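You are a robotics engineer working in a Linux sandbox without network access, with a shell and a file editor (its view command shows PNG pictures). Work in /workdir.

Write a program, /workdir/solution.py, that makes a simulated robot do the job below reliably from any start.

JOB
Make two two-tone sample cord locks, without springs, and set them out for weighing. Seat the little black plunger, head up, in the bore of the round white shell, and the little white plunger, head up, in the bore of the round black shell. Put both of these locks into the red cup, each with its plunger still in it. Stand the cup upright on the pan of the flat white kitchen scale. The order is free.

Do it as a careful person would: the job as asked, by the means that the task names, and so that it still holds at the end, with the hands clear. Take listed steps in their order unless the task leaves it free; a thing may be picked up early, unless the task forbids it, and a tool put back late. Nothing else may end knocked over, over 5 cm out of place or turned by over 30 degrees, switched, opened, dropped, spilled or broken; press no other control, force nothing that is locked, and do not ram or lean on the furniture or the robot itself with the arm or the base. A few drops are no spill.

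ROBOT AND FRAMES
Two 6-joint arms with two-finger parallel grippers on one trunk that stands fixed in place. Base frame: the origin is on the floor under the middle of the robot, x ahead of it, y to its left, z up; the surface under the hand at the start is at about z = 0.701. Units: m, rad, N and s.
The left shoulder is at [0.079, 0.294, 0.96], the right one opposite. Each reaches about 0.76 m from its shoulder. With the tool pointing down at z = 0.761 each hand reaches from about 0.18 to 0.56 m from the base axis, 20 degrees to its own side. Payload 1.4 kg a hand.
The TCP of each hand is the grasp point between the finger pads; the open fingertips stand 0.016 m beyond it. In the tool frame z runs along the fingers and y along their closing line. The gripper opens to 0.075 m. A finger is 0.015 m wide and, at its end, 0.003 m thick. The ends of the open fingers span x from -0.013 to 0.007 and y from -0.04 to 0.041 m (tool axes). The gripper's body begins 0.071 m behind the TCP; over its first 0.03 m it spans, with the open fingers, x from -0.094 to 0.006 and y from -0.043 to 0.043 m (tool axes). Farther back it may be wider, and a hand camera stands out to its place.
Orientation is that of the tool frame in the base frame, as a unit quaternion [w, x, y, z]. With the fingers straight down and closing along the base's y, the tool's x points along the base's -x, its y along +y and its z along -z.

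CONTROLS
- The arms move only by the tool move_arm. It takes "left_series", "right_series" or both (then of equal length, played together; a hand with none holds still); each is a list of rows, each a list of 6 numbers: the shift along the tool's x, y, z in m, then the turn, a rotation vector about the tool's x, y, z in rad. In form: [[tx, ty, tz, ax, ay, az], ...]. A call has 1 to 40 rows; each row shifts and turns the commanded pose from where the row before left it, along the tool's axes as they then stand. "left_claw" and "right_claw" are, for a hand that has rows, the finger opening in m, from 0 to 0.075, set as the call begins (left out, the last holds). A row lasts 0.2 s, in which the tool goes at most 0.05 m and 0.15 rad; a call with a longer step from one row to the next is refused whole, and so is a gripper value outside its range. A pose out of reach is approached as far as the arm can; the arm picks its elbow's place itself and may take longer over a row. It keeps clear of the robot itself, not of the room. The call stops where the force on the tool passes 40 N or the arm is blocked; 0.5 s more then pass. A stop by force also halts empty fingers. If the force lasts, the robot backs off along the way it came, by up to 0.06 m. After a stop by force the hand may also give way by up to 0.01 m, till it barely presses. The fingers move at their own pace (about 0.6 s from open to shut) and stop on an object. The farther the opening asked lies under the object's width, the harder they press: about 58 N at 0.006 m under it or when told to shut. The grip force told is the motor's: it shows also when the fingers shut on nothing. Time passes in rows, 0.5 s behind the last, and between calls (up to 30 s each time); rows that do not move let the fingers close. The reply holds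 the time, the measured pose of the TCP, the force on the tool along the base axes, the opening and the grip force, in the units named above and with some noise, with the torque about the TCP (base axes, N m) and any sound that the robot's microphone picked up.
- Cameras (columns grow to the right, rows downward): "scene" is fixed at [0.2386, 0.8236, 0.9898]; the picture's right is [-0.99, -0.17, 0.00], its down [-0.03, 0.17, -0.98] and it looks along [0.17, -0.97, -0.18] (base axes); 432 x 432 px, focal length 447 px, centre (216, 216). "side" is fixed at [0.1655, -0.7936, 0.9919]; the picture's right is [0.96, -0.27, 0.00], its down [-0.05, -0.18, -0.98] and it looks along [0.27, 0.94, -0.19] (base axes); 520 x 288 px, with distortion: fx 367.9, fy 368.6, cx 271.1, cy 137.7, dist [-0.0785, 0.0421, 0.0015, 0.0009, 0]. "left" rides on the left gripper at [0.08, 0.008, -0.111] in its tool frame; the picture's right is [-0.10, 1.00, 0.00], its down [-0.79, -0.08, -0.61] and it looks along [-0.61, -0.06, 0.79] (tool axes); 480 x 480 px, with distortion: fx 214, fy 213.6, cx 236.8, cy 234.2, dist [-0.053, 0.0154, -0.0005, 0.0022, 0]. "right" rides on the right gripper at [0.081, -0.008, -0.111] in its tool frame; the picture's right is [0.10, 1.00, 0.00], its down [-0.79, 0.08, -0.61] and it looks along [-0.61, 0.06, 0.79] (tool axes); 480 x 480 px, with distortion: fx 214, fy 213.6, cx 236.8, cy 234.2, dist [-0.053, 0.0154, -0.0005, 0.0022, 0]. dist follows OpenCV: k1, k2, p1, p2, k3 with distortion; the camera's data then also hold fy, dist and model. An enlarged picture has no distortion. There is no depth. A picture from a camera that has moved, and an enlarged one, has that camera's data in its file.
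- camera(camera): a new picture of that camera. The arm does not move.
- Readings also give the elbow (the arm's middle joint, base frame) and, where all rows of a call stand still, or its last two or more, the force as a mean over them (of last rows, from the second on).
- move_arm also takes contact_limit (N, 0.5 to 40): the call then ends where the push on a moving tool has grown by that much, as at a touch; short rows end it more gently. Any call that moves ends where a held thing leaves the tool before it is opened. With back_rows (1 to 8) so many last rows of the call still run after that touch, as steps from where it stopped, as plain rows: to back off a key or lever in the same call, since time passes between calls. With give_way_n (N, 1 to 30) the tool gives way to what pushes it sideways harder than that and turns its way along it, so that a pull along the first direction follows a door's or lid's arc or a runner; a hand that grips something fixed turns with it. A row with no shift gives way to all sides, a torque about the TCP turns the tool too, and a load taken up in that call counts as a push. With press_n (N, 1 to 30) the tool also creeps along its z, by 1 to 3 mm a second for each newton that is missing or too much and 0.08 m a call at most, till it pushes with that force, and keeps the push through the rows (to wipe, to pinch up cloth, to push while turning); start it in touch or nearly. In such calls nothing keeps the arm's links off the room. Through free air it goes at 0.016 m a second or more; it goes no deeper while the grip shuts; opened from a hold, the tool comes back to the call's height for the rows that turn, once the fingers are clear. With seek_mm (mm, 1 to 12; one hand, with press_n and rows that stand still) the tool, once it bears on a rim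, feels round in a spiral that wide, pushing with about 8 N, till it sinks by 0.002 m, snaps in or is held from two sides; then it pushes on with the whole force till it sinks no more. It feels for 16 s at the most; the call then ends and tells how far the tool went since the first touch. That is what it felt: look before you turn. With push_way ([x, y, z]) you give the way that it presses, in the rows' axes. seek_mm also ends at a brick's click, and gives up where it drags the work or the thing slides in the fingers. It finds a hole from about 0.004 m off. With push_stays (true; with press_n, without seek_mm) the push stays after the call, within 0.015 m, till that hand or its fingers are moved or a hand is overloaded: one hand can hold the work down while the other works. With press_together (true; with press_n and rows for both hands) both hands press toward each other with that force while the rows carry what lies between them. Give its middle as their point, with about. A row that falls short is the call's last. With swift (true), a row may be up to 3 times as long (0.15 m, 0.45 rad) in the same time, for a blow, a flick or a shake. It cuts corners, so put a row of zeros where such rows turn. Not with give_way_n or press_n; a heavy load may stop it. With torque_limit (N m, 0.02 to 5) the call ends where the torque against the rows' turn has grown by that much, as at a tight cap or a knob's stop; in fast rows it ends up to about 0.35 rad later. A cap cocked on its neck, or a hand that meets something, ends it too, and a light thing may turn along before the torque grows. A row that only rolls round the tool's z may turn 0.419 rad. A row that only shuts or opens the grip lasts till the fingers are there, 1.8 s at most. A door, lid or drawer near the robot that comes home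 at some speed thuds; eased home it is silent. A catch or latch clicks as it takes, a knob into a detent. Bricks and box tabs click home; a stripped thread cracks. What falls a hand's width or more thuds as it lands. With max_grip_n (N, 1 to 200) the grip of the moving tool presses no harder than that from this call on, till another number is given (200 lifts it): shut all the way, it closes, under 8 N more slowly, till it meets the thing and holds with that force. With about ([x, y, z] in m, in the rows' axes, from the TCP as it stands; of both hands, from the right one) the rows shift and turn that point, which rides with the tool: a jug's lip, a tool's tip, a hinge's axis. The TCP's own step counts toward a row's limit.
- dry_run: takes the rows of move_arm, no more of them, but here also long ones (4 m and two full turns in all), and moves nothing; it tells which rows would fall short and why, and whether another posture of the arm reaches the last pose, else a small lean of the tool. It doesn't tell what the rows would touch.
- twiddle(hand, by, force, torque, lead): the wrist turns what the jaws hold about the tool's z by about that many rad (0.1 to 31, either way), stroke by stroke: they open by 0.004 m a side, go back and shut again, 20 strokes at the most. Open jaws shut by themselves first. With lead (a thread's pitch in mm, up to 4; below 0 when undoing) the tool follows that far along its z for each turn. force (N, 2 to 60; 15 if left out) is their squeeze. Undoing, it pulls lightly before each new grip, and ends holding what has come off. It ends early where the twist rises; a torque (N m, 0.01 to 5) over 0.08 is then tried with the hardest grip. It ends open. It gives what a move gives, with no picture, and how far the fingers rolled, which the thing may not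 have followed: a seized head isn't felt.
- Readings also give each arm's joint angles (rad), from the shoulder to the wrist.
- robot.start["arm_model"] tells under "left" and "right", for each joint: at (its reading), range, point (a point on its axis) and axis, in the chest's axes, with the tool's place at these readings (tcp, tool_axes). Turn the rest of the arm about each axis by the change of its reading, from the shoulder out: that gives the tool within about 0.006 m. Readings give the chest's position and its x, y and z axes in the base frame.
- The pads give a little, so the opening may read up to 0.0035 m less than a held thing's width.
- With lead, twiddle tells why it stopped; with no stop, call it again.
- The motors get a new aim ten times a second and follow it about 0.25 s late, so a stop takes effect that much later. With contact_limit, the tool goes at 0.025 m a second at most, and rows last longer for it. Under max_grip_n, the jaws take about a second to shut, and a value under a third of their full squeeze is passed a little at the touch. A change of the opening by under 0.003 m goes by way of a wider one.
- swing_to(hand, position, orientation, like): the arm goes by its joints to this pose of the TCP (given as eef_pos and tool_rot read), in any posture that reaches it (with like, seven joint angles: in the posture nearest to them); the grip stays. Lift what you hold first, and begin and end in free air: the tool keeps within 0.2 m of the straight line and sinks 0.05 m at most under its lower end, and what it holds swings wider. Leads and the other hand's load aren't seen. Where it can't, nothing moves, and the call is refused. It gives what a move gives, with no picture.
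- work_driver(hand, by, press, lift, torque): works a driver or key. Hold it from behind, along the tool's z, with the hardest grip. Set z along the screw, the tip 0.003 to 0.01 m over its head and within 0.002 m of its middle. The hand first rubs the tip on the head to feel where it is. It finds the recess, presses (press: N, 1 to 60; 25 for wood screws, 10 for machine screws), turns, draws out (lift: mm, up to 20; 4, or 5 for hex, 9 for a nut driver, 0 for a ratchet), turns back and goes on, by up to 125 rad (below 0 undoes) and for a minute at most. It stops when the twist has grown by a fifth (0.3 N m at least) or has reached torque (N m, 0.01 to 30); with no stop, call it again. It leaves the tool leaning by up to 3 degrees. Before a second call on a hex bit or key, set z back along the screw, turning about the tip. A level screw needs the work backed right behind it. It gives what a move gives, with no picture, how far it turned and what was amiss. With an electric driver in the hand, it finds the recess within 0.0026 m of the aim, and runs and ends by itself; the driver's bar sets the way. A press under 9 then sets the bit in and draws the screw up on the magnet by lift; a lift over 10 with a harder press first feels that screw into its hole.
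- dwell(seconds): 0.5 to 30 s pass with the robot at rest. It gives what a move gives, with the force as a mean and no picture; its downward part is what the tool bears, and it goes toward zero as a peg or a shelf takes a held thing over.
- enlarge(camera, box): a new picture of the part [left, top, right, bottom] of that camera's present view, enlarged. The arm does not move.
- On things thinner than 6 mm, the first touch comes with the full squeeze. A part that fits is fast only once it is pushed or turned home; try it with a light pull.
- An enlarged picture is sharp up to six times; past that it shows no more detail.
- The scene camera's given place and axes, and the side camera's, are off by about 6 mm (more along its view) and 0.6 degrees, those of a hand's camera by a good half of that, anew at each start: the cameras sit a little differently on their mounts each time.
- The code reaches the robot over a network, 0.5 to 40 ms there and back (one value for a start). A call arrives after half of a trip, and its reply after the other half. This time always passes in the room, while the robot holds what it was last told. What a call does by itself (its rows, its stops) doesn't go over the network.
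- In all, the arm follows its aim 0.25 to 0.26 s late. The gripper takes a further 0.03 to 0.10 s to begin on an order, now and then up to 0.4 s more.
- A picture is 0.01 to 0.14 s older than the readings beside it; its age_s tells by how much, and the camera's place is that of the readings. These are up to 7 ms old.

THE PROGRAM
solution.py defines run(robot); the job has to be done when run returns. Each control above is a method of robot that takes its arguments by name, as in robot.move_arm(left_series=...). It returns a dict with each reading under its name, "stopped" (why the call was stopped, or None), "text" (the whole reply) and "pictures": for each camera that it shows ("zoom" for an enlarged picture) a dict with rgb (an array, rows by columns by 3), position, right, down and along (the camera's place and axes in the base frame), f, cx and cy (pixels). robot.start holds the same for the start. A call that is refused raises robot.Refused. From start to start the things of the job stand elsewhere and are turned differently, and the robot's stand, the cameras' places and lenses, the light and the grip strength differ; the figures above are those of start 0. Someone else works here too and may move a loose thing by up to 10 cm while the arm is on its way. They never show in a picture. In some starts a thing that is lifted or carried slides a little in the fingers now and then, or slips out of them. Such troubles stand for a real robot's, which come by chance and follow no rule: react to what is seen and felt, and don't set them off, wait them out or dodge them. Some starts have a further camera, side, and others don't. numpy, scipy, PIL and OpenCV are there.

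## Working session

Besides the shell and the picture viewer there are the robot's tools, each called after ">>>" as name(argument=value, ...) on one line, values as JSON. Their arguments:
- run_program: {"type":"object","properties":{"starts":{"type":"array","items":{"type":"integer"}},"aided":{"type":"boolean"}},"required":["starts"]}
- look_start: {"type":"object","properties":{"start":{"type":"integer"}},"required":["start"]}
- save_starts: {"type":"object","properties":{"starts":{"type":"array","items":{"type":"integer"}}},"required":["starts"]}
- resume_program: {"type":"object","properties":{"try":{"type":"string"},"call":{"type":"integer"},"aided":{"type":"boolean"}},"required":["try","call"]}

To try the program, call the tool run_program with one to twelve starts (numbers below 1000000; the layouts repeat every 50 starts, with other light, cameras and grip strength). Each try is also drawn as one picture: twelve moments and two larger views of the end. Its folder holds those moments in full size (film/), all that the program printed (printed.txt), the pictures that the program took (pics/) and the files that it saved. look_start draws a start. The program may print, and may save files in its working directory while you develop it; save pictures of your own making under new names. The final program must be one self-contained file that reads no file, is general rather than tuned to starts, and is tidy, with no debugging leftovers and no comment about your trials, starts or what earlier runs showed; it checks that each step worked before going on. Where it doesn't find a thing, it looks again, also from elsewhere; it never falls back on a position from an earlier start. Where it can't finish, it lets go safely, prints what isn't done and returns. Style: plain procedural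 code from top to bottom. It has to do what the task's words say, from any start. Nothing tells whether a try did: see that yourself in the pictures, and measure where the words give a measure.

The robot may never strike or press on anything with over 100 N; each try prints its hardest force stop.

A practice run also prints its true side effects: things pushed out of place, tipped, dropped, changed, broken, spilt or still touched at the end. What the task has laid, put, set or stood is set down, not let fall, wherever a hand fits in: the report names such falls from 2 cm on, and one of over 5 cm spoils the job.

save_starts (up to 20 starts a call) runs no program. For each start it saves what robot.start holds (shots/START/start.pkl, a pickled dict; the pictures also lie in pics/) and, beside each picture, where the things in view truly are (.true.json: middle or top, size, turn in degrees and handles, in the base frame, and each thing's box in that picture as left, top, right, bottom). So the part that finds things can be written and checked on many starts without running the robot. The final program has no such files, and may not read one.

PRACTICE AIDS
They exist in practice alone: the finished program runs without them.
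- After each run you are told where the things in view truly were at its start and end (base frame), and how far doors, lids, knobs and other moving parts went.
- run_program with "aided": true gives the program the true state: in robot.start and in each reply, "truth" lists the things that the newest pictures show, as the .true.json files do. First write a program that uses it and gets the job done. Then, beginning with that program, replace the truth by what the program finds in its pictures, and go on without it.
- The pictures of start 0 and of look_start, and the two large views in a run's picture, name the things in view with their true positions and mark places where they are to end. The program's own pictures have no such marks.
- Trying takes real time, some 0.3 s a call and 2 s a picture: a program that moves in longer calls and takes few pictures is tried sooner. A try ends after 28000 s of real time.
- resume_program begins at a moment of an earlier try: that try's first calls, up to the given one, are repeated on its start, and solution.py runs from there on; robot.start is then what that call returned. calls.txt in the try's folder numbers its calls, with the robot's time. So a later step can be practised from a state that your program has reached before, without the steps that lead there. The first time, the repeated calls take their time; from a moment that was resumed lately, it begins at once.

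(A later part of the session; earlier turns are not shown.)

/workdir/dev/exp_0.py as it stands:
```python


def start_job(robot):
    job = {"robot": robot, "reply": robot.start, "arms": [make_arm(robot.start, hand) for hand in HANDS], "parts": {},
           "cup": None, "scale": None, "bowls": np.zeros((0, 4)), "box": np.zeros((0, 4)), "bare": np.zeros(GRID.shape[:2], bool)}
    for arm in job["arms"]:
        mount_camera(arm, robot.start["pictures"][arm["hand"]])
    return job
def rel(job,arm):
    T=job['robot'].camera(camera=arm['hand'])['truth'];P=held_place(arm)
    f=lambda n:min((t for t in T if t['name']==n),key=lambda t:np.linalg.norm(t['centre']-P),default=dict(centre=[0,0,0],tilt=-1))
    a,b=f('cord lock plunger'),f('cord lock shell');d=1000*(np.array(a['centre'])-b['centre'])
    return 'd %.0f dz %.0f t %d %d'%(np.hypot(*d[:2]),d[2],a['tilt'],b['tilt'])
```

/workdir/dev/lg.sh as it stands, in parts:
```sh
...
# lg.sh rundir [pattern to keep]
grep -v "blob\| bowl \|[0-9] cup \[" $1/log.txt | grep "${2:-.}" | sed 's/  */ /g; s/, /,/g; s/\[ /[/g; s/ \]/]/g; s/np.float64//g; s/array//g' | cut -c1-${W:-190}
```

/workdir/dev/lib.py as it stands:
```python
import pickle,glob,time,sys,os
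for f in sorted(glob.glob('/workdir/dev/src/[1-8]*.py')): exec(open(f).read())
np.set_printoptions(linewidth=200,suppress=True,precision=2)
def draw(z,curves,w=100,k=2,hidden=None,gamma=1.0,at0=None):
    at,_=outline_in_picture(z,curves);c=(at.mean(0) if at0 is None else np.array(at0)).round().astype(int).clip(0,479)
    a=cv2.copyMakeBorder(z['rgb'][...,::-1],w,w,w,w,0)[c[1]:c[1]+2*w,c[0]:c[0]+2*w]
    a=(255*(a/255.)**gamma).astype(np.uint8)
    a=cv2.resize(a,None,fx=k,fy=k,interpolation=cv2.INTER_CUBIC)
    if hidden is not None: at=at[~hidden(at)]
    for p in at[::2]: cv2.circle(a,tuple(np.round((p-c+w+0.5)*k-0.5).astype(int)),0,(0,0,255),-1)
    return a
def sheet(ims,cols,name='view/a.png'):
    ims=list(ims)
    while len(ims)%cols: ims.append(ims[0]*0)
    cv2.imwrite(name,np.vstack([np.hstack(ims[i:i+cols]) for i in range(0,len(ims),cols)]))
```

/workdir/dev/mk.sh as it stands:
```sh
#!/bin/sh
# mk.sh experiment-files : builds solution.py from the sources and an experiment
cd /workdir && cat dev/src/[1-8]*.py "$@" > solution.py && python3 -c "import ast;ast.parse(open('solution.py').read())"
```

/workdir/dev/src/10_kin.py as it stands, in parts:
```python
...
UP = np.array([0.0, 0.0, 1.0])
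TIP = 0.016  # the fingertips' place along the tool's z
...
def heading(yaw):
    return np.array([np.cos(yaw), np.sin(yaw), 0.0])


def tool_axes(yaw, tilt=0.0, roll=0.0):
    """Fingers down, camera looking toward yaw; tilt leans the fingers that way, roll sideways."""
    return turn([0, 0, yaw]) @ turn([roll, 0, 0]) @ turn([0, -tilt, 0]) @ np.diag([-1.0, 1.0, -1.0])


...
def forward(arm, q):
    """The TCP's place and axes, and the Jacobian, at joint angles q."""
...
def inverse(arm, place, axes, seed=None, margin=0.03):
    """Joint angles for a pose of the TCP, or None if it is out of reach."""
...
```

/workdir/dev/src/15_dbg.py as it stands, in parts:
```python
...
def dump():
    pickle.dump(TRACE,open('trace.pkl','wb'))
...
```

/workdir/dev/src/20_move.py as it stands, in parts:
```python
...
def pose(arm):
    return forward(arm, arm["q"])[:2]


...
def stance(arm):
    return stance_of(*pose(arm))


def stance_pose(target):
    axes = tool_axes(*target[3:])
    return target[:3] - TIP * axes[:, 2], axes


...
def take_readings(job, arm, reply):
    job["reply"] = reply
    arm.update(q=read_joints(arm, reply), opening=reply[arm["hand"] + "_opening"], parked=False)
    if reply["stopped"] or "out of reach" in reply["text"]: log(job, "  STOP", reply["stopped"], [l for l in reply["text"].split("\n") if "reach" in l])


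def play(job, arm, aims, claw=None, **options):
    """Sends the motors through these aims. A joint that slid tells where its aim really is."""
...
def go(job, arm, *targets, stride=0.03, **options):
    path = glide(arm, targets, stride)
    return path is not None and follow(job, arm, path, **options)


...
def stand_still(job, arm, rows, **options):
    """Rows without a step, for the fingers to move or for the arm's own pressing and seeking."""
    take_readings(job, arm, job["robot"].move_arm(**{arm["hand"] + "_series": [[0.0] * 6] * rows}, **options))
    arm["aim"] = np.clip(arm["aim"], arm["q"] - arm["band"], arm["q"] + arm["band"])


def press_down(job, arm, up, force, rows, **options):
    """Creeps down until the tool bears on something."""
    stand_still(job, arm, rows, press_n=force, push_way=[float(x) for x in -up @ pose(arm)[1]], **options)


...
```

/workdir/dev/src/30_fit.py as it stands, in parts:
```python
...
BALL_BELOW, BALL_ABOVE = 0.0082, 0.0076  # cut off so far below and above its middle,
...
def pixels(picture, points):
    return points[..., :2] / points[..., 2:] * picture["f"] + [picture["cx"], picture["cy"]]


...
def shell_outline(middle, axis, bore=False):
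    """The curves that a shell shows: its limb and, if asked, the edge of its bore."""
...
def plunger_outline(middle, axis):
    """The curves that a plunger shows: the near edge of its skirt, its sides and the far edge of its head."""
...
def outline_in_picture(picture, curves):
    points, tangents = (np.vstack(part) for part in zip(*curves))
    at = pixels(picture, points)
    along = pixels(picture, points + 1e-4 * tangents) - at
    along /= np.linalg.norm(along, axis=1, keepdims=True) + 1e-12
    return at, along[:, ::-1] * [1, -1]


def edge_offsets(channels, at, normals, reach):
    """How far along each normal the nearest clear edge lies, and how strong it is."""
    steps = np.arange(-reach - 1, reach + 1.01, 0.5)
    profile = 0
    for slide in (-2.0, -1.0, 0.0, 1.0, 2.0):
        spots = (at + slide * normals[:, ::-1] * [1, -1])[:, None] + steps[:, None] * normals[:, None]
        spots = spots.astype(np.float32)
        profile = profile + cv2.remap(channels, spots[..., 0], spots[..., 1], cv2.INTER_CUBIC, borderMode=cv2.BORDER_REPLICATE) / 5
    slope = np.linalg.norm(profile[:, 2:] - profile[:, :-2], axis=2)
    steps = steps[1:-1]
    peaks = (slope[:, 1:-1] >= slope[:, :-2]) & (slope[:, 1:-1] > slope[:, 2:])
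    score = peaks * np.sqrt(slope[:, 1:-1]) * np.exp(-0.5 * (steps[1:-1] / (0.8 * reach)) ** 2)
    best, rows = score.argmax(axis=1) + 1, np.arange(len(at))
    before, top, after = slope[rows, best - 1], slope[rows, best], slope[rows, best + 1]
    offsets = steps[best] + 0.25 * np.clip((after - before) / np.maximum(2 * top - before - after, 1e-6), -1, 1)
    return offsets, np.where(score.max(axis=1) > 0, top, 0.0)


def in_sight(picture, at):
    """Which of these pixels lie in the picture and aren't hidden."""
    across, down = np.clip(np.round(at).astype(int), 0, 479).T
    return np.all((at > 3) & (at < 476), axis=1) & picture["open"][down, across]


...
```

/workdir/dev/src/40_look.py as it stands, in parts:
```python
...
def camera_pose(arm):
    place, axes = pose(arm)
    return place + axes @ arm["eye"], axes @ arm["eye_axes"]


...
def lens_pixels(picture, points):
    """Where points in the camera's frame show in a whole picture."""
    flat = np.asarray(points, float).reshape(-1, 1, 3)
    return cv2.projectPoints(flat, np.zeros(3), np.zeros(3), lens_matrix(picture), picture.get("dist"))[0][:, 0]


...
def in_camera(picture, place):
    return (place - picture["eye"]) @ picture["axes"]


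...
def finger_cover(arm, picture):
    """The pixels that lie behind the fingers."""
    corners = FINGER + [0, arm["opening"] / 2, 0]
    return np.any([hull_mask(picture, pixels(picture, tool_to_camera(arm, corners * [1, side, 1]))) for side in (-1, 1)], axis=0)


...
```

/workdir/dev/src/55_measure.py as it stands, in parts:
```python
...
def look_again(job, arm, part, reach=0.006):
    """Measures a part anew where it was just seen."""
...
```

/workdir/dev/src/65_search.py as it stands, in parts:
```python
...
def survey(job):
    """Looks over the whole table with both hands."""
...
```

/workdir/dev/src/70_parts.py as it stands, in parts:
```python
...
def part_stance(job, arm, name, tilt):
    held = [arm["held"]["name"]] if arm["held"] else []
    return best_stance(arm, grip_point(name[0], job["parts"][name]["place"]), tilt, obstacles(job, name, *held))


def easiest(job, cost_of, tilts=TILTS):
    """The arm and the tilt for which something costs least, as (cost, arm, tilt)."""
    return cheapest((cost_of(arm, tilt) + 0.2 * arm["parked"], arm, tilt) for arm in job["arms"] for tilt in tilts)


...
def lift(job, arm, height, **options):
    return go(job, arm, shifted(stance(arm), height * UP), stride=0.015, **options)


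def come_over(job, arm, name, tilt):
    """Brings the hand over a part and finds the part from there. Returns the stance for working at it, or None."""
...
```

```bash
cd /workdir
cat > dev/exp_c.py <<'E'
def run(robot):
    job=start_job(robot);job['filled']={};job['cup_raised']=0.0
    D=dict(pics=[],press=[],still=[])
    rng=np.random.default_rng(1)
    def snap(arm,part,label):
        eye,axes=camera_pose(arm);point=(part['place']-eye)@axes
        left, top = np.clip(np.round(lens_pixels(arm["lens"], point)[0] - 40), 0, 400)
        r=robot.enlarge(camera=arm['hand'],box=[int(left),int(top),int(left)+80,int(top)+80])
        p=r['pictures']['zoom'];p['eye'],p['axes']=eye,axes;p['open']=~finger_cover(arm,p)
        D['pics'].append(dict(picture=p,truth=r.get('truth'),part=dict(part),label=label,stance=stance(arm),opening=arm['opening']))
    def rec(arm,label):
        r=job['reply'];h=arm['hand']
        D['press'].append(dict(label=label,q=arm['q'].copy(),aim=arm['aim'].copy(),f=r[h+'_contact_force'],t=r[h+'_ft_torque'],stance=stance(arm),hand=h))
    try:
        survey(job)
        D['arms']=[{k:v for k,v in a.items() if k!='lens'} for a in job['arms']]
        for n,name in enumerate(list(job['parts'])):
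            cost,arm,tilt=easiest(job,lambda arm,tilt:part_stance(job,arm,name,tilt)[0]+2*(tilt-[0.2,0.0,0.3,0.1][n])**2)
            target=come_over(job,arm,name,tilt)
            if target is None: continue
            part=job['parts'][name]
            for k,h in enumerate((0.03,0.022,0.016,0.02)):
                go(job,arm,np.r_[part['place']+h*UP+rng.normal(0,0.002,3)*[1,1,0],target[3:]],stride=0.015)
                look_again(job,arm,part);snap(arm,part,'free')
                s0=stance(arm);out=[]
                for rep in range(2):
                    if k%2: play(job,arm,[arm['q']]*4)
                    else: stand_still(job,arm,4)
                    out.append((stance(arm)-s0)[:3]@tool_axes(target[3]))
                D['still'].append((k%2,out))
            if name[0]=='shell':
                spot=np.r_[part['place'][:2],part['place'][2]-BALL_BELOW]+0.022*heading(target[3])
                go(job,arm,np.r_[spot+0.03*UP,target[3:]],np.r_[spot+0.008*UP,target[3:]],stride=0.015,claw=0.004)
                look_again(job,arm,part);snap(arm,part,'above');rec(arm,'start')
                press_down(job,arm,UP,3,12);rec(arm,'touch')
                look_again(job,arm,part,0.01);snap(arm,part,'touch')
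                for k in range(5):
                    take_readings(job,arm,robot.move_arm(**{arm['hand']+'_series':[[float(x) for x in -0.004*UP@pose(arm)[1]]+[0.,0.,0.],[0.]*6,[0.]*6,[0.]*6]}));rec(arm,'push')
                take_readings(job,arm,robot.move_arm(**{arm['hand']+'_series':[[float(x) for x in 0.03*UP@pose(arm)[1]]+[0.,0.,0.]]*2}));arm['aim']=arm['q'].copy();rec(arm,'up')
            lift(job,arm,0.03)
    finally: pickle.dump(D,open('data.pkl','wb'))
E
dev/mk.sh dev/exp_0.py dev/exp_c.py
```

```text
(no output)
```

>>> run_program(starts=[0,3,5,6,8,9], aided=true)

```text
start 0: the program ran to its end; ended at 121 s after 139 calls; force stops 0; side effects: none; picture: runs/029_start0/film.png
truly, at the start (base frame, m): cord lock plunger middle [0.312, -0.017, 0.709], turned -18.0 degrees; shell bore top [0.344, 0.056, 0.702], turned -69.0 degrees; cord lock plunger middle [0.287, -0.134, 0.709], turned 135.0 degrees; shell bore top [0.244, 0.106, 0.702], turned -97.0 degrees; cord lock shell middle [0.244, 0.106, 0.709], turned -97.0 degrees; red cup for rejects middle [0.46, 0.14, 0.734], turned -90.0 degrees; cord lock shell middle [0.344, 0.056, 0.709], turned -69.0 degrees; kitchen scale pan top [0.658, 0.11, 0.719], turned -90.0 degrees; cord lock middle [0.458, 0.279, 0.718], turned 20.0 degrees; cord lock middle [0.473, 0.259, 0.718], turned -3.0 degrees; captive push button middle [0.459, 0.301, 0.724], slid to -0.0 (shut 0.0, open 0.003); cord lock middle [0.491, 0.259, 0.718], turned -14.0 degrees; cord lock middle [0.459, 0.301, 0.717], turned -157.0 degrees; captive push button middle [0.493, 0.266, 0.716], slid to -0.0 (shut 0.0, open 0.003); cord lock middle [0.489, 0.298, 0.718], turned 122.0 degrees; cord lock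 middle [0.463, 0.326, 0.718], turned 151.0 degrees
truly, at the end (base frame, m): cord lock plunger middle [0.312, -0.017, 0.709], turned -18.0 degrees; shell bore top [0.342, 0.058, 0.702], turned -69.0 degrees; cord lock plunger middle [0.287, -0.134, 0.709], turned 135.0 degrees; shell bore top [0.243, 0.108, 0.702], turned -100.0 degrees; cord lock shell middle [0.243, 0.108, 0.709], turned -100.0 degrees; red cup for rejects middle [0.46, 0.14, 0.734], turned -90.0 degrees; cord lock shell middle [0.342, 0.058, 0.709], turned -69.0 degrees; kitchen scale pan top [0.658, 0.11, 0.719], turned -90.0 degrees; kitchen scale tare button middle [0.554, 0.055, 0.72], slid to -0.0 (shut 0.0, open 0.002); plastic box middle [0.541, -0.15, 0.74], turned -57.0 degrees; cord lock middle [0.473, 0.259, 0.718], turned -3.0 degrees; cord lock middle [0.491, 0.259, 0.718], turned -14.0 degrees; cord lock middle [0.458, 0.279, 0.718], turned 20.0 degrees; captive push button middle [0.493, 0.266, 0.716], slid to -0.0 (shut 0.0, open 0.003); cord lock middle [0.535, 0.251, 0.718], turned 102.0 degrees; captive push button middle [0.459, 0.301, 0.724], slid to -0.0 (shut 0.0, open 0.003)
truly, parts that move: captive push button slides from 0 (shut) to 3 (open) mm: -0 at the start, -0 to -0 on the way, -0 at the end; kitchen scale tare button slides from 0 (shut) to 2 (open) mm: -0 at the start, -0 to -0 on the way, -0 at the end

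start 3: the program ran to its end; ended at 123 s after 148 calls; force stops 0; side effects: none; picture: runs/029_start3/film.png
truly, at the start (base frame, m): cord lock plunger middle [0.282, 0.036, 0.709], turned -89.0 degrees; shell bore top [0.288, 0.262, 0.702], turned 109.0 degrees; cord lock plunger middle [0.269, -0.068, 0.709], turned -19.0 degrees; shell bore top [0.399, 0.109, 0.702], turned 107.0 degrees; cord lock shell middle [0.399, 0.109, 0.709], turned 107.0 degrees; red cup for rejects middle [0.51, 0.19, 0.734], turned -90.0 degrees; cord lock shell middle [0.288, 0.262, 0.709], turned 109.0 degrees; kitchen scale pan top [0.708, 0.16, 0.719], turned -90.0 degrees; cord lock middle [0.508, 0.329, 0.718], turned 20.0 degrees; cord lock middle [0.509, 0.35, 0.717], turned -157.0 degrees; cord lock middle [0.523, 0.309, 0.718], turned -3.0 degrees; cord lock middle [0.513, 0.376, 0.718], turned 151.0 degrees; cord lock middle [0.541, 0.309, 0.718], turned -14.0 degrees; cord lock middle [0.532, 0.374, 0.718], turned 180.0 degrees; cord lock middle [0.539, 0.348, 0.718], turned 122.0 degrees; cord lock middle [0.527, 0.398, 0.718], turned -66.0 degrees
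truly, at the end (base frame, m): cord lock plunger middle [0.282, 0.036, 0.709], turned -89.0 degrees; shell bore top [0.285, 0.263, 0.702], turned 125.0 degrees; cord lock plunger middle [0.269, -0.068, 0.709], turned -19.0 degrees; shell bore top [0.399, 0.109, 0.702], turned 106.0 degrees; cord lock shell middle [0.399, 0.109, 0.709], turned 106.0 degrees; red cup for rejects middle [0.51, 0.19, 0.734], turned -90.0 degrees; cord lock shell middle [0.285, 0.263, 0.709], turned 125.0 degrees; kitchen scale pan top [0.708, 0.16, 0.719], turned -90.0 degrees; plastic box middle [0.591, -0.1, 0.74], turned -57.0 degrees; kitchen scale tare button middle [0.604, 0.105, 0.72], slid to -0.0 (shut 0.0, open 0.002)
truly, parts that move: captive push button slides from 0 (shut) to 3 (open) mm: -0 at the start, -0 to -0 on the way, -0 at the end; kitchen scale tare button slides from 0 (shut) to 2 (open) mm: -0 at the start, -0 to -0 on the way, -0 at the end

start 5: the program ran to its end; ended at 136 s after 160 calls; force stops 0; side effects: none; picture: runs/029_start5/film.png
truly, at the start (base frame, m): cord lock plunger middle [0.394, -0.016, 0.709], turned 123.0 degrees; shell bore top [0.289, 0.236, 0.702], turned -1.0 degrees; cord lock plunger middle [0.283, -0.115, 0.709], turned -14.0 degrees; shell bore top [0.269, 0.084, 0.702], turned 10.0 degrees; cord lock shell middle [0.269, 0.084, 0.709], turned 10.0 degrees; red cup for rejects middle [0.428, 0.148, 0.734], turned 95.0 degrees; cord lock shell middle [0.289, 0.236, 0.709], turned -1.0 degrees; kitchen scale pan top [0.658, 0.11, 0.719], turned -90.0 degrees; captive push button middle [0.459, 0.3, 0.724], slid to -0.0 (shut 0.0, open 0.003); cord lock middle [0.458, 0.279, 0.718],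 turned 20.0 degrees; cord lock middle [0.459, 0.3, 0.717], turned -157.0 degrees; cord lock middle [0.463, 0.326, 0.718], turned 151.0 degrees; cord lock middle [0.473, 0.259, 0.718], turned -3.0 degrees; captive push button middle [0.472, 0.267, 0.716], slid to -0.0 (shut 0.0, open 0.003); cord lock middle [0.477, 0.348, 0.718], turned -66.0 degrees; cord lock middle [0.482, 0.324, 0.718], turned 180.0 degrees
truly, at the end (base frame, m): cord lock plunger middle [0.394, -0.016, 0.709], turned 123.0 degrees; shell bore top [0.287, 0.237, 0.702], turned -2.0 degrees; cord lock plunger middle [0.283, -0.115, 0.709], turned -14.0 degrees; shell bore top [0.268, 0.086, 0.702], turned 12.0 degrees; cord lock shell middle [0.268, 0.086, 0.709], turned 12.0 degrees; red cup for rejects middle [0.428, 0.148, 0.734], turned 95.0 degrees; cord lock shell middle [0.287, 0.237, 0.709], turned -2.0 degrees; kitchen scale pan top [0.658, 0.11, 0.719], turned -90.0 degrees; small spring middle [0.406, 0.009, 0.703], turned 176.0 degrees; small spring middle [0.396, 0.018, 0.703], turned -4.0 degrees; small spring middle [0.388, 0.025, 0.703], turned -76.0 degrees; small spring middle [0.424, -0.04, 0.703], turned -90.0 degrees; small spring middle [0.403, -0.069, 0.703], turned -159.0 degrees; kitchen scale tare button middle [0.554, 0.055, 0.72], slid to -0.0 (shut 0.0, open 0.002); plastic box middle [0.541, -0.15, 0.74], turned -57.0 degrees; kitchen scale middle [0.64, 0.11, 0.71], turned -90.0 degrees
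truly, parts that move: captive push button slides from 0 (shut) to 3 (open) mm: -0 at the start, -0 to -0 on the way, -0 at the end; kitchen scale tare button slides from 0 (shut) to 2 (open) mm: -0 at the start, -0 to -0 on the way, -0 at the end

start 6: the program ran to its end; ended at 141 s after 162 calls; force stops 0; side effects: none; picture: runs/029_start6/film.png
truly, at the start (base frame, m): cord lock plunger middle [0.272, -0.01, 0.709], turned 53.0 degrees; shell bore top [0.353, 0.225, 0.702], turned 18.0 degrees; cord lock plunger middle [0.445, -0.139, 0.709], turned 155.0 degrees; shell bore top [0.411, 0.072, 0.702], turned -118.0 degrees; cord lock shell middle [0.411, 0.072, 0.709], turned -118.0 degrees; red cup for rejects middle [0.515, 0.093, 0.734], turned -168.0 degrees; cord lock shell middle [0.353, 0.225, 0.709], turned 18.0 degrees; kitchen scale pan top [0.708, 0.06, 0.719], turned -90.0 degrees; captive push button middle [0.509, 0.251, 0.724], slid to -0.0 (shut 0.0, open 0.003); cord lock middle [0.508, 0.229, 0.718], turned 20.0 degrees; cord lock middle [0.509, 0.251, 0.717], turned -157.0 degrees; cord lock middle [0.513, 0.276, 0.718], turned 151.0 degrees; cord lock middle [0.523, 0.209, 0.718], turned -3.0 degrees; cord lock middle [0.527, 0.298, 0.718], turned -66.0 degrees; cord lock middle [0.532, 0.274, 0.718], turned 180.0 degrees; cord lock middle [0.539, 0.248, 0.718], turned 122.0 degrees
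truly, at the end (base frame, m): cord lock plunger middle [0.272, -0.01, 0.709], turned 53.0 degrees; shell bore top [0.353, 0.225, 0.702], turned 18.0 degrees; cord lock plunger middle [0.445, -0.139, 0.709], turned 155.0 degrees; shell bore top [0.411, 0.072, 0.702], turned -118.0 degrees; cord lock shell middle [0.411, 0.072, 0.709], turned -118.0 degrees; red cup for rejects middle [0.504, 0.096, 0.734], turned -167.0 degrees; cord lock shell middle [0.353, 0.225, 0.709], turned 18.0 degrees; kitchen scale pan top [0.708, 0.06, 0.719], turned -90.0 degrees; cord lock middle [0.508, 0.229, 0.718], turned 20.0 degrees; captive push button middle [0.509, 0.251, 0.724], slid to -0.0 (shut 0.0, open 0.003); cord lock middle [0.509, 0.251, 0.717], turned -157.0 degrees; cord lock middle [0.513, 0.276, 0.718], turned 151.0 degrees; cord lock middle [0.523, 0.209, 0.718], turned -3.0 degrees; cord lock middle [0.532, 0.274, 0.718], turned 180.0 degrees; cord lock middle [0.539, 0.248, 0.718], turned 122.0 degrees; cord lock middle [0.541, 0.209, 0.718], turned -14.0 degrees
truly, parts that move: captive push button slides from 0 (shut) to 3 (open) mm: -0 at the start, -0 to -0 on the way, -0 at the end; kitchen scale tare button slides from 0 (shut) to 2 (open) mm: -0 at the start, -0 to -0 on the way, -0 at the end

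start 8: the program ran to its end; ended at 121 s after 148 calls; force stops 2, the hardest at 45 N; side effects: none; picture: runs/029_start8/film.png
truly, at the start (base frame, m): cord lock plunger middle [0.309, 0.151, 0.709], turned 69.0 degrees; shell bore top [0.351, 0.27, 0.702], turned -83.0 degrees; cord lock plunger middle [0.316, -0.08, 0.709], turned 68.0 degrees; shell bore top [0.392, 0.222, 0.702], turned 142.0 degrees; cord lock shell middle [0.392, 0.222, 0.709], turned 142.0 degrees; red cup for rejects middle [0.46, 0.19, 0.734], turned -90.0 degrees; cord lock shell middle [0.351, 0.27, 0.709], turned -83.0 degrees; kitchen scale pan top [0.658, 0.16, 0.719], turned -90.0 degrees; captive push button middle [0.459, 0.35, 0.724], slid to -0.0 (shut 0.0, open 0.003); captive push button middle [0.46, 0.383, 0.717], slid to -0.0 (shut 0.0, open 0.003); cord lock middle [0.463, 0.376, 0.718], turned 151.0 degrees; cord lock middle [0.458, 0.329, 0.718], turned 20.0 degrees; cord lock middle [0.459, 0.35, 0.717], turned -157.0 degrees; cord lock middle [0.477, 0.398, 0.718], turned -66.0 degrees; cord lock middle [0.482, 0.374, 0.718], turned 180.0 degrees; cord lock middle [0.473, 0.309, 0.718], turned -3.0 degrees
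truly, at the end (base frame, m): cord lock plunger middle [0.309, 0.151, 0.709], turned 69.0 degrees; shell bore top [0.346, 0.273, 0.702], turned -82.0 degrees; cord lock plunger middle [0.316, -0.08, 0.709], turned 68.0 degrees; shell bore top [0.387, 0.225, 0.702], turned 142.0 degrees; cord lock shell middle [0.387, 0.225, 0.709], turned 142.0 degrees; red cup for rejects middle [0.488, 0.18, 0.734], turned -89.0 degrees; cord lock shell middle [0.346, 0.273, 0.709], turned -82.0 degrees; kitchen scale pan top [0.658, 0.16, 0.719], turned -90.0 degrees; cord lock middle [0.473, 0.309, 0.718], turned -3.0 degrees; cord lock middle [0.458, 0.329, 0.718], turned 20.0 degrees; cord lock middle [0.491, 0.309, 0.718], turned -14.0 degrees; captive push button middle [0.459, 0.35, 0.724], slid to -0.0 (shut 0.0, open 0.003); cord lock middle [0.459, 0.35, 0.717], turned -157.0 degrees; cord lock middle [0.489, 0.348, 0.718], turned 122.0 degrees; cord lock middle [0.508, 0.331, 0.718], turned -173.0 degrees; cord lock middle [0.535, 0.301, 0.718], turned 102.0 degrees
truly, parts that move: captive push button slides from 0 (shut) to 3 (open) mm: -0 at the start, -0 to -0 on the way, -0 at the end; kitchen scale tare button slides from 0 (shut) to 2 (open) mm: -0 at the start, -0 to -0 on the way, -0 at the end

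start 9: the program ran to its end; ended at 132 s after 147 calls; force stops 1, the hardest at 45 N; side effects: none; picture: runs/029_start9/film.png
truly, at the start (base frame, m): cord lock plunger middle [0.237, -0.058, 0.709], turned 128.0 degrees; shell bore top [0.312, 0.214, 0.702], turned 48.0 degrees; cord lock plunger middle [0.257, -0.146, 0.709], turned 53.0 degrees; shell bore top [0.315, -0.101, 0.702], turned -89.0 degrees; cord lock shell middle [0.315, -0.101, 0.709], turned -89.0 degrees; red cup for rejects middle [0.329, 0.116, 0.734], turned -109.0 degrees; cord lock shell middle [0.312, 0.214, 0.709], turned 48.0 degrees; kitchen scale pan top [0.658, 0.06, 0.719], turned -90.0 degrees; captive push button middle [0.459, 0.25, 0.724], slid to -0.0 (shut 0.0, open 0.003); cord lock middle [0.458, 0.229, 0.718], turned 20.0 degrees; cord lock middle [0.459, 0.25, 0.717], turned -157.0 degrees; cord lock middle [0.473, 0.209, 0.718], turned -3.0 degrees; captive push button middle [0.472, 0.217, 0.716], slid to -0.0 (shut 0.0, open 0.003); cord lock middle [0.463, 0.276, 0.718], turned 151.0 degrees; captive push button middle [0.46, 0.283, 0.717], slid to -0.0 (shut 0.0, open 0.003); cord lock middle [0.491, 0.209, 0.718], turned -14.0 degrees
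truly, at the end (base frame, m): cord lock plunger middle [0.237, -0.058, 0.709], turned 128.0 degrees; shell bore top [0.311, 0.216, 0.702], turned 47.0 degrees; cord lock plunger middle [0.257, -0.146, 0.709], turned 53.0 degrees; shell bore top [0.315, -0.101, 0.702], turned -89.0 degrees; cord lock shell middle [0.315, -0.101, 0.709], turned -89.0 degrees; red cup for rejects middle [0.329, 0.116, 0.734], turned -109.0 degrees; cord lock shell middle [0.311, 0.216, 0.709], turned 47.0 degrees; kitchen scale pan top [0.658, 0.06, 0.719], turned -90.0 degrees; cord lock middle [0.458, 0.229, 0.718], turned 20.0 degrees; captive push button middle [0.459, 0.25, 0.724], slid to -0.0 (shut 0.0, open 0.003); cord lock middle [0.459, 0.25, 0.717], turned -157.0 degrees; cord lock middle [0.473, 0.209, 0.718], turned -3.0 degrees; captive push button middle [0.472, 0.217, 0.716], slid to -0.0 (shut 0.0, open 0.003); cord lock middle [0.463, 0.276, 0.718], turned 151.0 degrees; captive push button middle [0.46, 0.283, 0.717], slid to -0.0 (shut 0.0, open 0.003); cord lock middle [0.491, 0.209, 0.718], turned -14.0 degrees
truly, parts that move: captive push button slides from 0 (shut) to 3 (open) mm: -0 at the start, -0 to -0 on the way, -0 at the end; kitchen scale tare button slides from 0 (shut) to 2 (open) mm: -0 at the start, -0 to -0 on the way, -0 at the end
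```

```bash
cd /workdir; ls runs | tail -8; cat > dev/t14.py <<'E'
exec(open('/workdir/dev/lib.py').read())
DD={s:pickle.load(open(f'runs/029_start{s}/data.pkl','rb')) for s in (0,3,5,6,8,9)}
S={0:[],1:[]}
for s,D in DD.items():
    for k,out in D['still']: S[k].append(np.array(out)*1000)
for k in S:
    a=np.array(S[k]);print('recentre' if k else 'plain',len(a),'rms',np.sqrt((a**2).mean(0)).ravel(),'max',np.abs(a).max(0).ravel())
D=DD[0]
for r in D['pics'][:6]:
    print(r['label'],r['part']['kind'],r['part']['tone'],[(t['name'],t.get('box')) for t in r['truth'] or []])
for s in (0,8):
  for r in DD[s]['press'][:8]:
    print(r['label'],r['stance']*[1000,1000,1000,1,1,1],r['f'],r['t'],r['q']*1000)
E
python3 dev/t14.py; grep -h STOP runs/029_start*/log.txt | cut -c1-200
```

```text
028_start3
028_start5
029_start0
029_start3
029_start5
029_start6
029_start8
029_start9
plain 48 rms [0.29 0.24 0.19 0.33 0.25 0.21] max [1.43 0.65 0.75 1.43 0.7  0.77]
recentre 48 rms [0.87 0.61 0.46 1.04 0.76 0.63] max [2.28 1.7  1.56 2.64 1.49 2.08]
free plunger white [('cord lock plunger', None), ('shell bore', None), ('cord lock plunger', None), ('shell bore', None), ('cord lock shell', None), ('red cup for rejects', None), ('cord lock shell', None), ('kitchen scale pan', None), ('plastic box', None), ('kitchen scale tare button', None), ('bowl of soapy water', None), ('cord lock', None), ('kitchen scale', None), ('cord lock', None), ('cord lock', None), ('captive push button', None)]
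free plunger white [('cord lock plunger', None), ('shell bore', None), ('cord lock plunger', None), ('shell bore', None), ('cord lock shell', None), ('red cup for rejects', None), ('cord lock shell', None), ('kitchen scale pan', None), ('plastic box', None), ('kitchen scale tare button', None), ('bowl of soapy water', None), ('kitchen scale', None), ('cord lock', None), ('cord lock', None), ('cord lock', None)]
free plunger white [('cord lock plunger', None), ('shell bore', None), ('cord lock plunger', None), ('shell bore', None), ('cord lock shell', None), ('red cup for rejects', None), ('cord lock shell', None), ('kitchen scale pan', None), ('plastic box', None), ('kitchen scale tare button', None), ('bowl of soapy water', None), ('cord lock', None), ('kitchen scale', None), ('cord lock', None), ('cord lock', None), ('captive push button', None)]
free plunger white [('cord lock plunger', None), ('shell bore', None), ('cord lock plunger', None), ('shell bore', None), ('cord lock shell', None), ('red cup for rejects', None), ('cord lock shell', None), ('kitchen scale pan', None), ('plastic box', None), ('kitchen scale tare button', None), ('bowl of soapy water', None), ('kitchen scale', None), ('cord lock', None), ('cord lock', None), ('cord lock', None), ('captive push button', None)]
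free shell white [('cord lock plunger', None), ('shell bore', None), ('cord lock plunger', None), ('shell bore', None), ('cord lock shell', None), ('red cup for rejects', None), ('cord lock shell', None), ('kitchen scale pan', None), ('small spring', None), ('kitchen scale tare button', None), ('cord lock', None), ('cord lock', None), ('cord lock', None), ('captive push button', None), ('captive push button', None), ('cord lock', None)]
free shell white [('cord lock plunger', None), ('shell bore', None), ('cord lock plunger', None), ('shell bore', None), ('cord lock shell', None), ('red cup for rejects', None), ('cord lock shell', None), ('kitchen scale pan', None), ('small spring', None), ('kitchen scale tare button', None), ('cord lock', None), ('cord lock', None), ('cord lock', None), ('captive push button', None), ('captive push button', None), ('cord lock', None)]
start [359.56  45.85 713.47  -0.72   0.1   -0.  ] [0.5, -0.5, 1.5] [0.08, -0.02, 0.0] [ 703.41  845.1  1664.92  528.88 1565.82  -15.95]
touch [358.75  46.43 702.27  -0.72   0.1   -0.  ] [-2.2, 1.3, 6.2] [0.0, -0.01, 0.03] [ 703.58  873.11 1666.65  502.65 1565.75  -15.94]
push [358.31  46.03 702.05  -0.72   0.1   -0.  ] [-3.5, 3.2, 8.4] [-0.02, -0.05, 0.04] [ 705.17  873.79 1666.43  502.61 1565.93  -15.98]
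push [358.28  46.06 701.97  -0.72   0.1   -0.  ] [-4.3, 3.7, 9.8] [-0.05, -0.06, 0.02] [ 705.17  874.   1666.45  502.54 1565.93  -15.98]
push [358.7   46.48 701.79  -0.72   0.09  -0.  ] [-4.0, 4.0, 11.8] [-0.01, -0.07, 0.03] [ 703.58  877.96 1659.6   509.68 1565.75  -15.94]
push [358.57  46.39 701.43  -0.72   0.09  -0.  ] [-4.6, 3.2, 14.9] [-0.01, -0.09, 0.03] [ 703.89  879.81 1657.81  510.92 1565.62  -15.9 ]
push [358.51  46.59 701.4   -0.72   0.09  -0.  ] [-3.8, 3.7, 16.2] [-0.01, -0.1, 0.0] [ 703.66  882.7  1652.4   517.62 1565.72  -15.93]
up [356.65  50.03 726.78  -0.72   0.09  -0.  ] [2.7, -2.5, -2.7] [-0.03, -0.09, 0.05] [ 700.4   812.96 1662.87  580.91 1565.83  -18.95]
start [365.86 258.13 697.92  -0.54   0.49  -0.01] [-1.1, 0.9, 2.5] [-0.01, 0.09, -0.07] [  63.29  542.98 2516.79 -353.11 1348.84 -423.97]
touch [365.92 258.24 694.92  -0.54   0.48  -0.01] [-4.6, 1.8, 10.7] [-0.02, -0.08, -0.09] [  63.01  557.28 2513.81 -362.6  1348.98 -423.96]
push [365.89 258.81 694.83  -0.54   0.49  -0.01] [-5.7, 0.2, 15.3] [0.04, 0.0, -0.04] [  61.13  557.3  2522.69 -379.66 1348.93 -423.96]
push [365.85 258.78 694.53  -0.54   0.49  -0.01] [-9.0, 2.2, 23.4] [0.08, -0.08, -0.05] [  61.22  558.73 2522.12 -379.93 1348.85 -423.96]
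push [365.93 258.49 694.59  -0.54   0.49  -0.01] [-11.7, 2.5, 31.0] [0.06, -0.15, -0.15] [  58.06  559.26 2522.56 -381.72 1341.97 -423.97]
push [364.37 258.18 695.09  -0.53   0.49  -0.02] [-1.8, -0.4, 2.4] [0.05, 0.03, 0.02] [  56.14  555.34 2522.65 -371.68 1336.93 -421.96]
push [364.44 257.94 695.11  -0.54   0.49  -0.02] [-3.5, 2.4, 9.1] [-0.08, 0.03, -0.1] [  58.    555.1  2525.17 -376.92 1339.   -420.99]
up [361.69 258.07 746.72  -0.54   0.49  -0.02] [0.4, 1.2, -2.9] [-0.06, -0.08, -0.02] [  58.08  314.11 2522.41 -128.78 1338.95 -420.97]
 89.0 #33   STOP stopped in row 2 (left hand): the force on the tool passed its limit at 45 N (the readings are from after the stop); the commanded pose is now the measured one []
119.4 #40   STOP stopped in row 2 (left hand): the force on the tool passed its limit at 42 N (the readings are from after the stop); the commanded pose is now the measured one []
129.7 #36   STOP stopped in row 2 (left hand): the force on the tool passed its limit at 45 N (the readings are from after the stop); the commanded pose is now the measured one []
```

```bash
cd /workdir; cat > dev/t15.py <<'E'
exec(open('/workdir/dev/lib.py').read())
DD={s:pickle.load(open(f'runs/029_start{s}/data.pkl','rb')) for s in (0,3,5,6,8,9)}
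trace=lambda *a:None
# edge profile skew of black parts as a function of gamma
for s,D in DD.items():
    line=[]
    for r in D['pics']:
        if r['label']=='touch':
            p=r['picture'];part=r['part'];st=r['stance'];place,axes=stance_pose(st)
            up=part['up']
            tips=[place+axes@[x,y,TIP] for x in(-.006,.006) for y in(-.005,.005)]
            low=lambda u:min((t-part['place'])@u for t in tips)
            line.append('%s %s tilt %.1f: %.1f (%.1f) sh %.2f'%(s,part['tone'],st[4],-1000*low(up)-8.2,-1000*low(UP)-8.2,part['share']))
    print(line)
for s,D in DD.items():
    for kind in('shell','plunger'):
        R=[r for r in D['pics'] if r['label']=='free' and r['part']['tone']=='black' and r['part']['kind']==kind]
        prof=[]
        for r in R:
            p=r['picture'];c=in_camera(p,r['part']['place']);ax=r['part']['up']@p['axes']
            curves=shell_outline(c,ax) if kind=='shell' else plunger_outline(c,ax)[2:]
            at,n=outline_in_picture(p,curves);ok=in_sight(p,at);at,n=at[ok],n[ok]
            n=n*np.sign(((at-pixels(p,c))*n).sum(1))[:,None]
            g=p['rgb'].astype(np.float32).mean(2);st=np.arange(-5,5.1,1)
            sp=(at[:,None]+st[:,None]*n[:,None]).astype(np.float32)
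            prof.append(cv2.remap(g,sp[...,0],sp[...,1],cv2.INTER_CUBIC))
        if prof: print(s,kind,np.median(np.vstack(prof),0).round())
E
python3 dev/t15.py
```

```text
['0 white tilt 0.1: 0.4 (0.7) sh 0.95', '0 black tilt 0.3: -0.8 (-1.0) sh 0.84']
['3 black tilt 0.3: -1.2 (-1.9) sh 0.77', '3 white tilt -0.1: -0.1 (0.1) sh 0.91']
['5 black tilt 0.1: -1.5 (-3.1) sh 0.71', '5 white tilt 0.1: 0.3 (-0.6) sh 0.93']
['6 black tilt 0.5: 0.1 (-1.6) sh 0.72', '6 white tilt 0.1: 1.6 (-0.2) sh 0.89']
['8 white tilt 0.5: 0.0 (0.7) sh 0.95', '8 black tilt 0.5: -1.3 (0.0) sh 0.74']
['9 black tilt 0.3: -1.7 (-2.6) sh 0.77', '9 white tilt 0.5: -0.4 (-0.5) sh 0.91']
0 shell [ 55.  60.  67.  74.  84. 116. 152. 171. 180. 180. 177.]
0 plunger [ 79.  85.  92.  99. 115. 146. 179. 179. 178. 178. 179.]
3 shell [ 47.  50.  54.  59.  66.  90. 116. 129. 131. 131. 132.]
3 plunger [ 50.  54.  57.  64.  72.  96. 126. 136. 136. 136. 137.]
5 shell [ 71.  73.  77.  86. 100. 127. 150. 166. 175. 176. 178.]
5 plunger [ 67.  71.  76.  87. 103. 133. 162. 178. 184. 186. 187.]
6 shell [ 44.  47.  52.  56.  63.  85. 121. 135. 137. 137. 137.]
6 plunger [ 53.  58.  62.  70.  81. 112. 130. 134. 138. 140. 141.]
8 shell [ 65.  69.  75.  84.  95. 117. 146. 158. 158. 159. 160.]
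8 plunger [ 56.  58.  72.  89. 117. 141. 154. 159. 161. 161. 164.]
9 shell [ 54.  58.  64.  71.  79. 100. 133. 146. 146. 146. 146.]
9 plunger [ 38.  42.  49.  54.  65. 106. 152. 159. 156. 154. 153.]
```

```bash
cd /workdir; cat > dev/t16.py <<'E'
exec(open('/workdir/dev/lib.py').read())
DD={s:pickle.load(open(f'runs/029_start{s}/data.pkl','rb')) for s in (0,3,5,6,8,9)}
X=[];Y=[]
for s,D in DD.items():
    P=D['press']
    for i in range(0,len(P),8):
        g=P[i:i+8];arm=[a for a in D['arms'] if a['hand']==g[0]['hand']][0]
        n=5
        fz=[r['f'][2] for r in g[1:7]]
        while n>0 and np.any(np.diff(fz[:n+1])<-3): n-=1
        a,b=g[1],g[1+n]
        tau=lambda r:-forward(arm,r['q'])[2].T@np.r_[r['f'],r['t']]
        place,axes,J=forward(arm,a['q'])
        daim=inverse(arm,place-(0.008+0.004*n)*UP,axes,a['q'],0)-inverse(arm,place-0.008*UP,axes,a['q'],0)
        x=daim-(b['q']-a['q']);y=tau(b)-tau(a);X.append(x);Y.append(y)
        print(s,n,'tilt %.1f'%a['stance'][4],'df',np.array(b['f'])-a['f'],'dx',1000*(b['stance']-a['stance'])[:3],'K',(y/x)[1:4].round(),'x',1000*x[1:4], 'touchF',a['f'])
X,Y=np.array(X),np.array(Y);print((X*Y).sum(0)/(X*X).sum(0))
print(arm['points'],arm['axes'],arm['tcp'],arm['at'])
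E
python3 dev/t16.py
```

```text
0 5 tilt 0.1 df [-1.6  2.4 10. ] dx [-0.23  0.15 -0.87] K [71. 64. 13.] x [ 43.91   9.29 -63.51] touchF [-2.2, 1.3, 6.2]
0 5 tilt 0.3 df [-5.7  7.2 28.3] dx [-1.68  2.08 -3.45] K [ 71. 646.  18.] x [ 72.2   -1.14 -85.88] touchF [-1.7, 1.4, 7.4]
3 5 tilt 0.3 df [-3.2  2.  13.4] dx [-0.12  0.1  -1.35] K [ 85. 130.  10.] x [ 49.25   7.23 -65.89] touchF [-4.6, 3.4, 6.8]
3 5 tilt -0.1 df [ 1.2 -1.  16.5] dx [-0.1   0.13 -0.71] K [90. 74.  9.] x [ 47.17  22.97 -96.56] touchF [-2.1, 1.8, 7.5]
5 5 tilt 0.1 df [-0.6 -0.8 13.1] dx [-0.46  0.48 -1.9 ] K [ 83. 128.   7.] x [ 47.13  12.69 -75.9 ] touchF [-2.0, 2.9, 6.6]
5 5 tilt 0.1 df [-0.7 -0.5 19.7] dx [-0.06  0.26 -2.78] K [75. 72. 11.] x [ 56.62  16.9  -93.84] touchF [-2.3, 1.3, 7.1]
6 5 tilt 0.5 df [-4.   4.4 14.2] dx [-0.58 -0.03 -2.06] K [ 82. 161.   9.] x [ 52.46   3.82 -65.64] touchF [-4.2, 3.4, 7.5]
6 5 tilt 0.1 df [-1.8 -0.8 13.2] dx [-0.6  -0.08 -2.36] K [72. 60. 12.] x [ 47.18  13.2  -76.67] touchF [-1.9, 0.7, 7.3]
8 3 tilt 0.5 df [-7.1  0.7 20.3] dx [ 0.01  0.25 -0.34] K [72. 29.  7.] x [ 55.41 -15.81 -31.2 ] touchF [-4.6, 1.8, 10.7]
8 4 tilt 0.5 df [-9.1  3.9 23.7] dx [ 0.24  0.02 -0.44] K [89. 23.  6.] x [ 62.9   -7.89 -55.58] touchF [-5.7, 1.1, 7.8]
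9 5 tilt 0.3 df [-2.4  5.6  7. ] dx [-0.11 -0.05 -1.09] K [ 53. -36.  23.] x [ 36.01  12.74 -56.91] touchF [-2.3, 2.4, 6.4]
9 4 tilt 0.5 df [-6.3  6.5 25.6] dx [-1.47  0.38 -2.9 ] K [68. 56.  8.] x [ 66.48  -9.95 -60.19] touchF [-1.3, 0.6, 8.5]
[62.06 76.47 61.12 11.17 17.98 21.18]
[[0.06 0.3  0.92]
 [0.08 0.29 0.96]
 [0.13 0.28 1.22]
 [0.37 0.22 1.2 ]
 [0.41 0.21 1.12]
 [0.38 0.22 1.09]] [[ 0.    0.   -1.  ]
 [ 0.26  0.97  0.  ]
 [ 0.26  0.97  0.  ]
 [ 0.26  0.97  0.  ]
 [ 0.97 -0.26  0.  ]
 [-0.   -0.    1.  ]] [0.33 0.22 0.96] [0.26 0.21 1.68 1.25 1.58 0.26]
```

```bash
cd /workdir; cat > dev/t17.py <<'E'
exec(open('/workdir/dev/lib.py').read())
DD={s:pickle.load(open(f'runs/029_start{s}/data.pkl','rb')) for s in (0,3,5,6,8,9)}
trace=lambda *a:None
src=open('dev/src/30_fit.py').read()
base={}
for gam in (0,1.2,2.0,3.0):
    exec(src.replace("    steps = steps[1:-1]\n",f"    slope *= ((profile[:, 1:-1, 0] + 5) / (profile[..., 0].mean(axis=1, keepdims=True) + 5)) ** {gam}\n    steps = steps[1:-1]\n"))
    T={'black':[],'white':[]};F={}
    for s,D in DD.items():
        for i,r in enumerate(D['pics']):
            p=r['picture'];part=r['part']
            m=(measure_shell if part['kind']=='shell' else measure_plunger)(p,part['place'],part['up'],0.004)
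            if m is None: print('none',s,i);continue
            d=np.linalg.norm(m['place']-p['eye']);base.setdefault((s,i),d)
            if r['label']=='free': F.setdefault((part['kind'],part['tone']),[]).append([1000*(d-base[s,i]),100*m['share']])
            if r['label']=='touch':
                place,axes=stance_pose(r['stance'])
                T[part['tone']].append(-1000*min((place+axes@[x,y,TIP]-m['place'])@m['up'] for x in(-.006,.006) for y in(-.005,.005))-8.2)
    print(gam,{k:(np.round(v,1),np.mean(v).round(1)) for k,v in T.items()})
    print('   ',{k:(np.mean(v,0).round(1),np.std(v,0)[0].round(1)) for k,v in F.items()})
E
python3 dev/t17.py | sed 's/np.float64//g;s/array//g'
```

```text
0 {'black': (([-0.8, -1.1, -1.3, -0.4, -1.3, -1.7]), (-1.1)), 'white': (([ 0.4, -0.3,  0.3,  1.5,  0. , -0.4]), (0.3))}
    {('plunger', 'white'): (([ 0. , 83.5]), (0.0)), ('shell', 'white'): (([ 0. , 90.9]), (0.0)), ('shell', 'black'): (([ 0. , 81.2]), (0.0)), ('plunger', 'black'): (([ 0. , 83.9]), (0.0))}
1.2 {'black': (([ 0. , -0.7, -0.9,  0.4, -0.6, -1. ]), (-0.5)), 'white': (([ 0.2, -0.2,  0.2,  1.5, -0. , -0.5]), (0.2))}
    {('plunger', 'white'): (([ 0.2, 83.8]), (0.2)), ('shell', 'white'): (([ 0.1, 91.4]), (0.1)), ('shell', 'black'): (([-0.8, 79.5]), (0.4)), ('plunger', 'black'): (([-1.6, 83.7]), (0.2))}
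2.0 {'black': (([ 0.2, -0.5, -0.4,  1.1, -0.7, -0.9]), (-0.2)), 'white': (([ 0.1, -0.1,  0.2,  1.5, -0. , -0.6]), (0.2))}
    {('plunger', 'white'): (([ 0.4, 84.2]), (0.3)), ('shell', 'white'): (([ 0.2, 91.8]), (0.1)), ('shell', 'black'): (([-1.2, 78.4]), (0.6)), ('plunger', 'black'): (([-2.3, 83.6]), (0.3))}
3.0 {'black': (([ 0.3, -0.4,  0. ,  1.2, -0.2, -0.8]), (0.0)), 'white': (([ 0. , -0.1,  0.1,  1.4, -0.1, -0.7]), (0.1))}
    {('plunger', 'white'): (([ 0.5, 84.1]), (0.4)), ('shell', 'white'): (([ 0.3, 91.6]), (0.1)), ('shell', 'black'): (([-1.5, 77.6]), (0.6)), ('plunger', 'black'): (([-3. , 83.2]), (0.4))}
```

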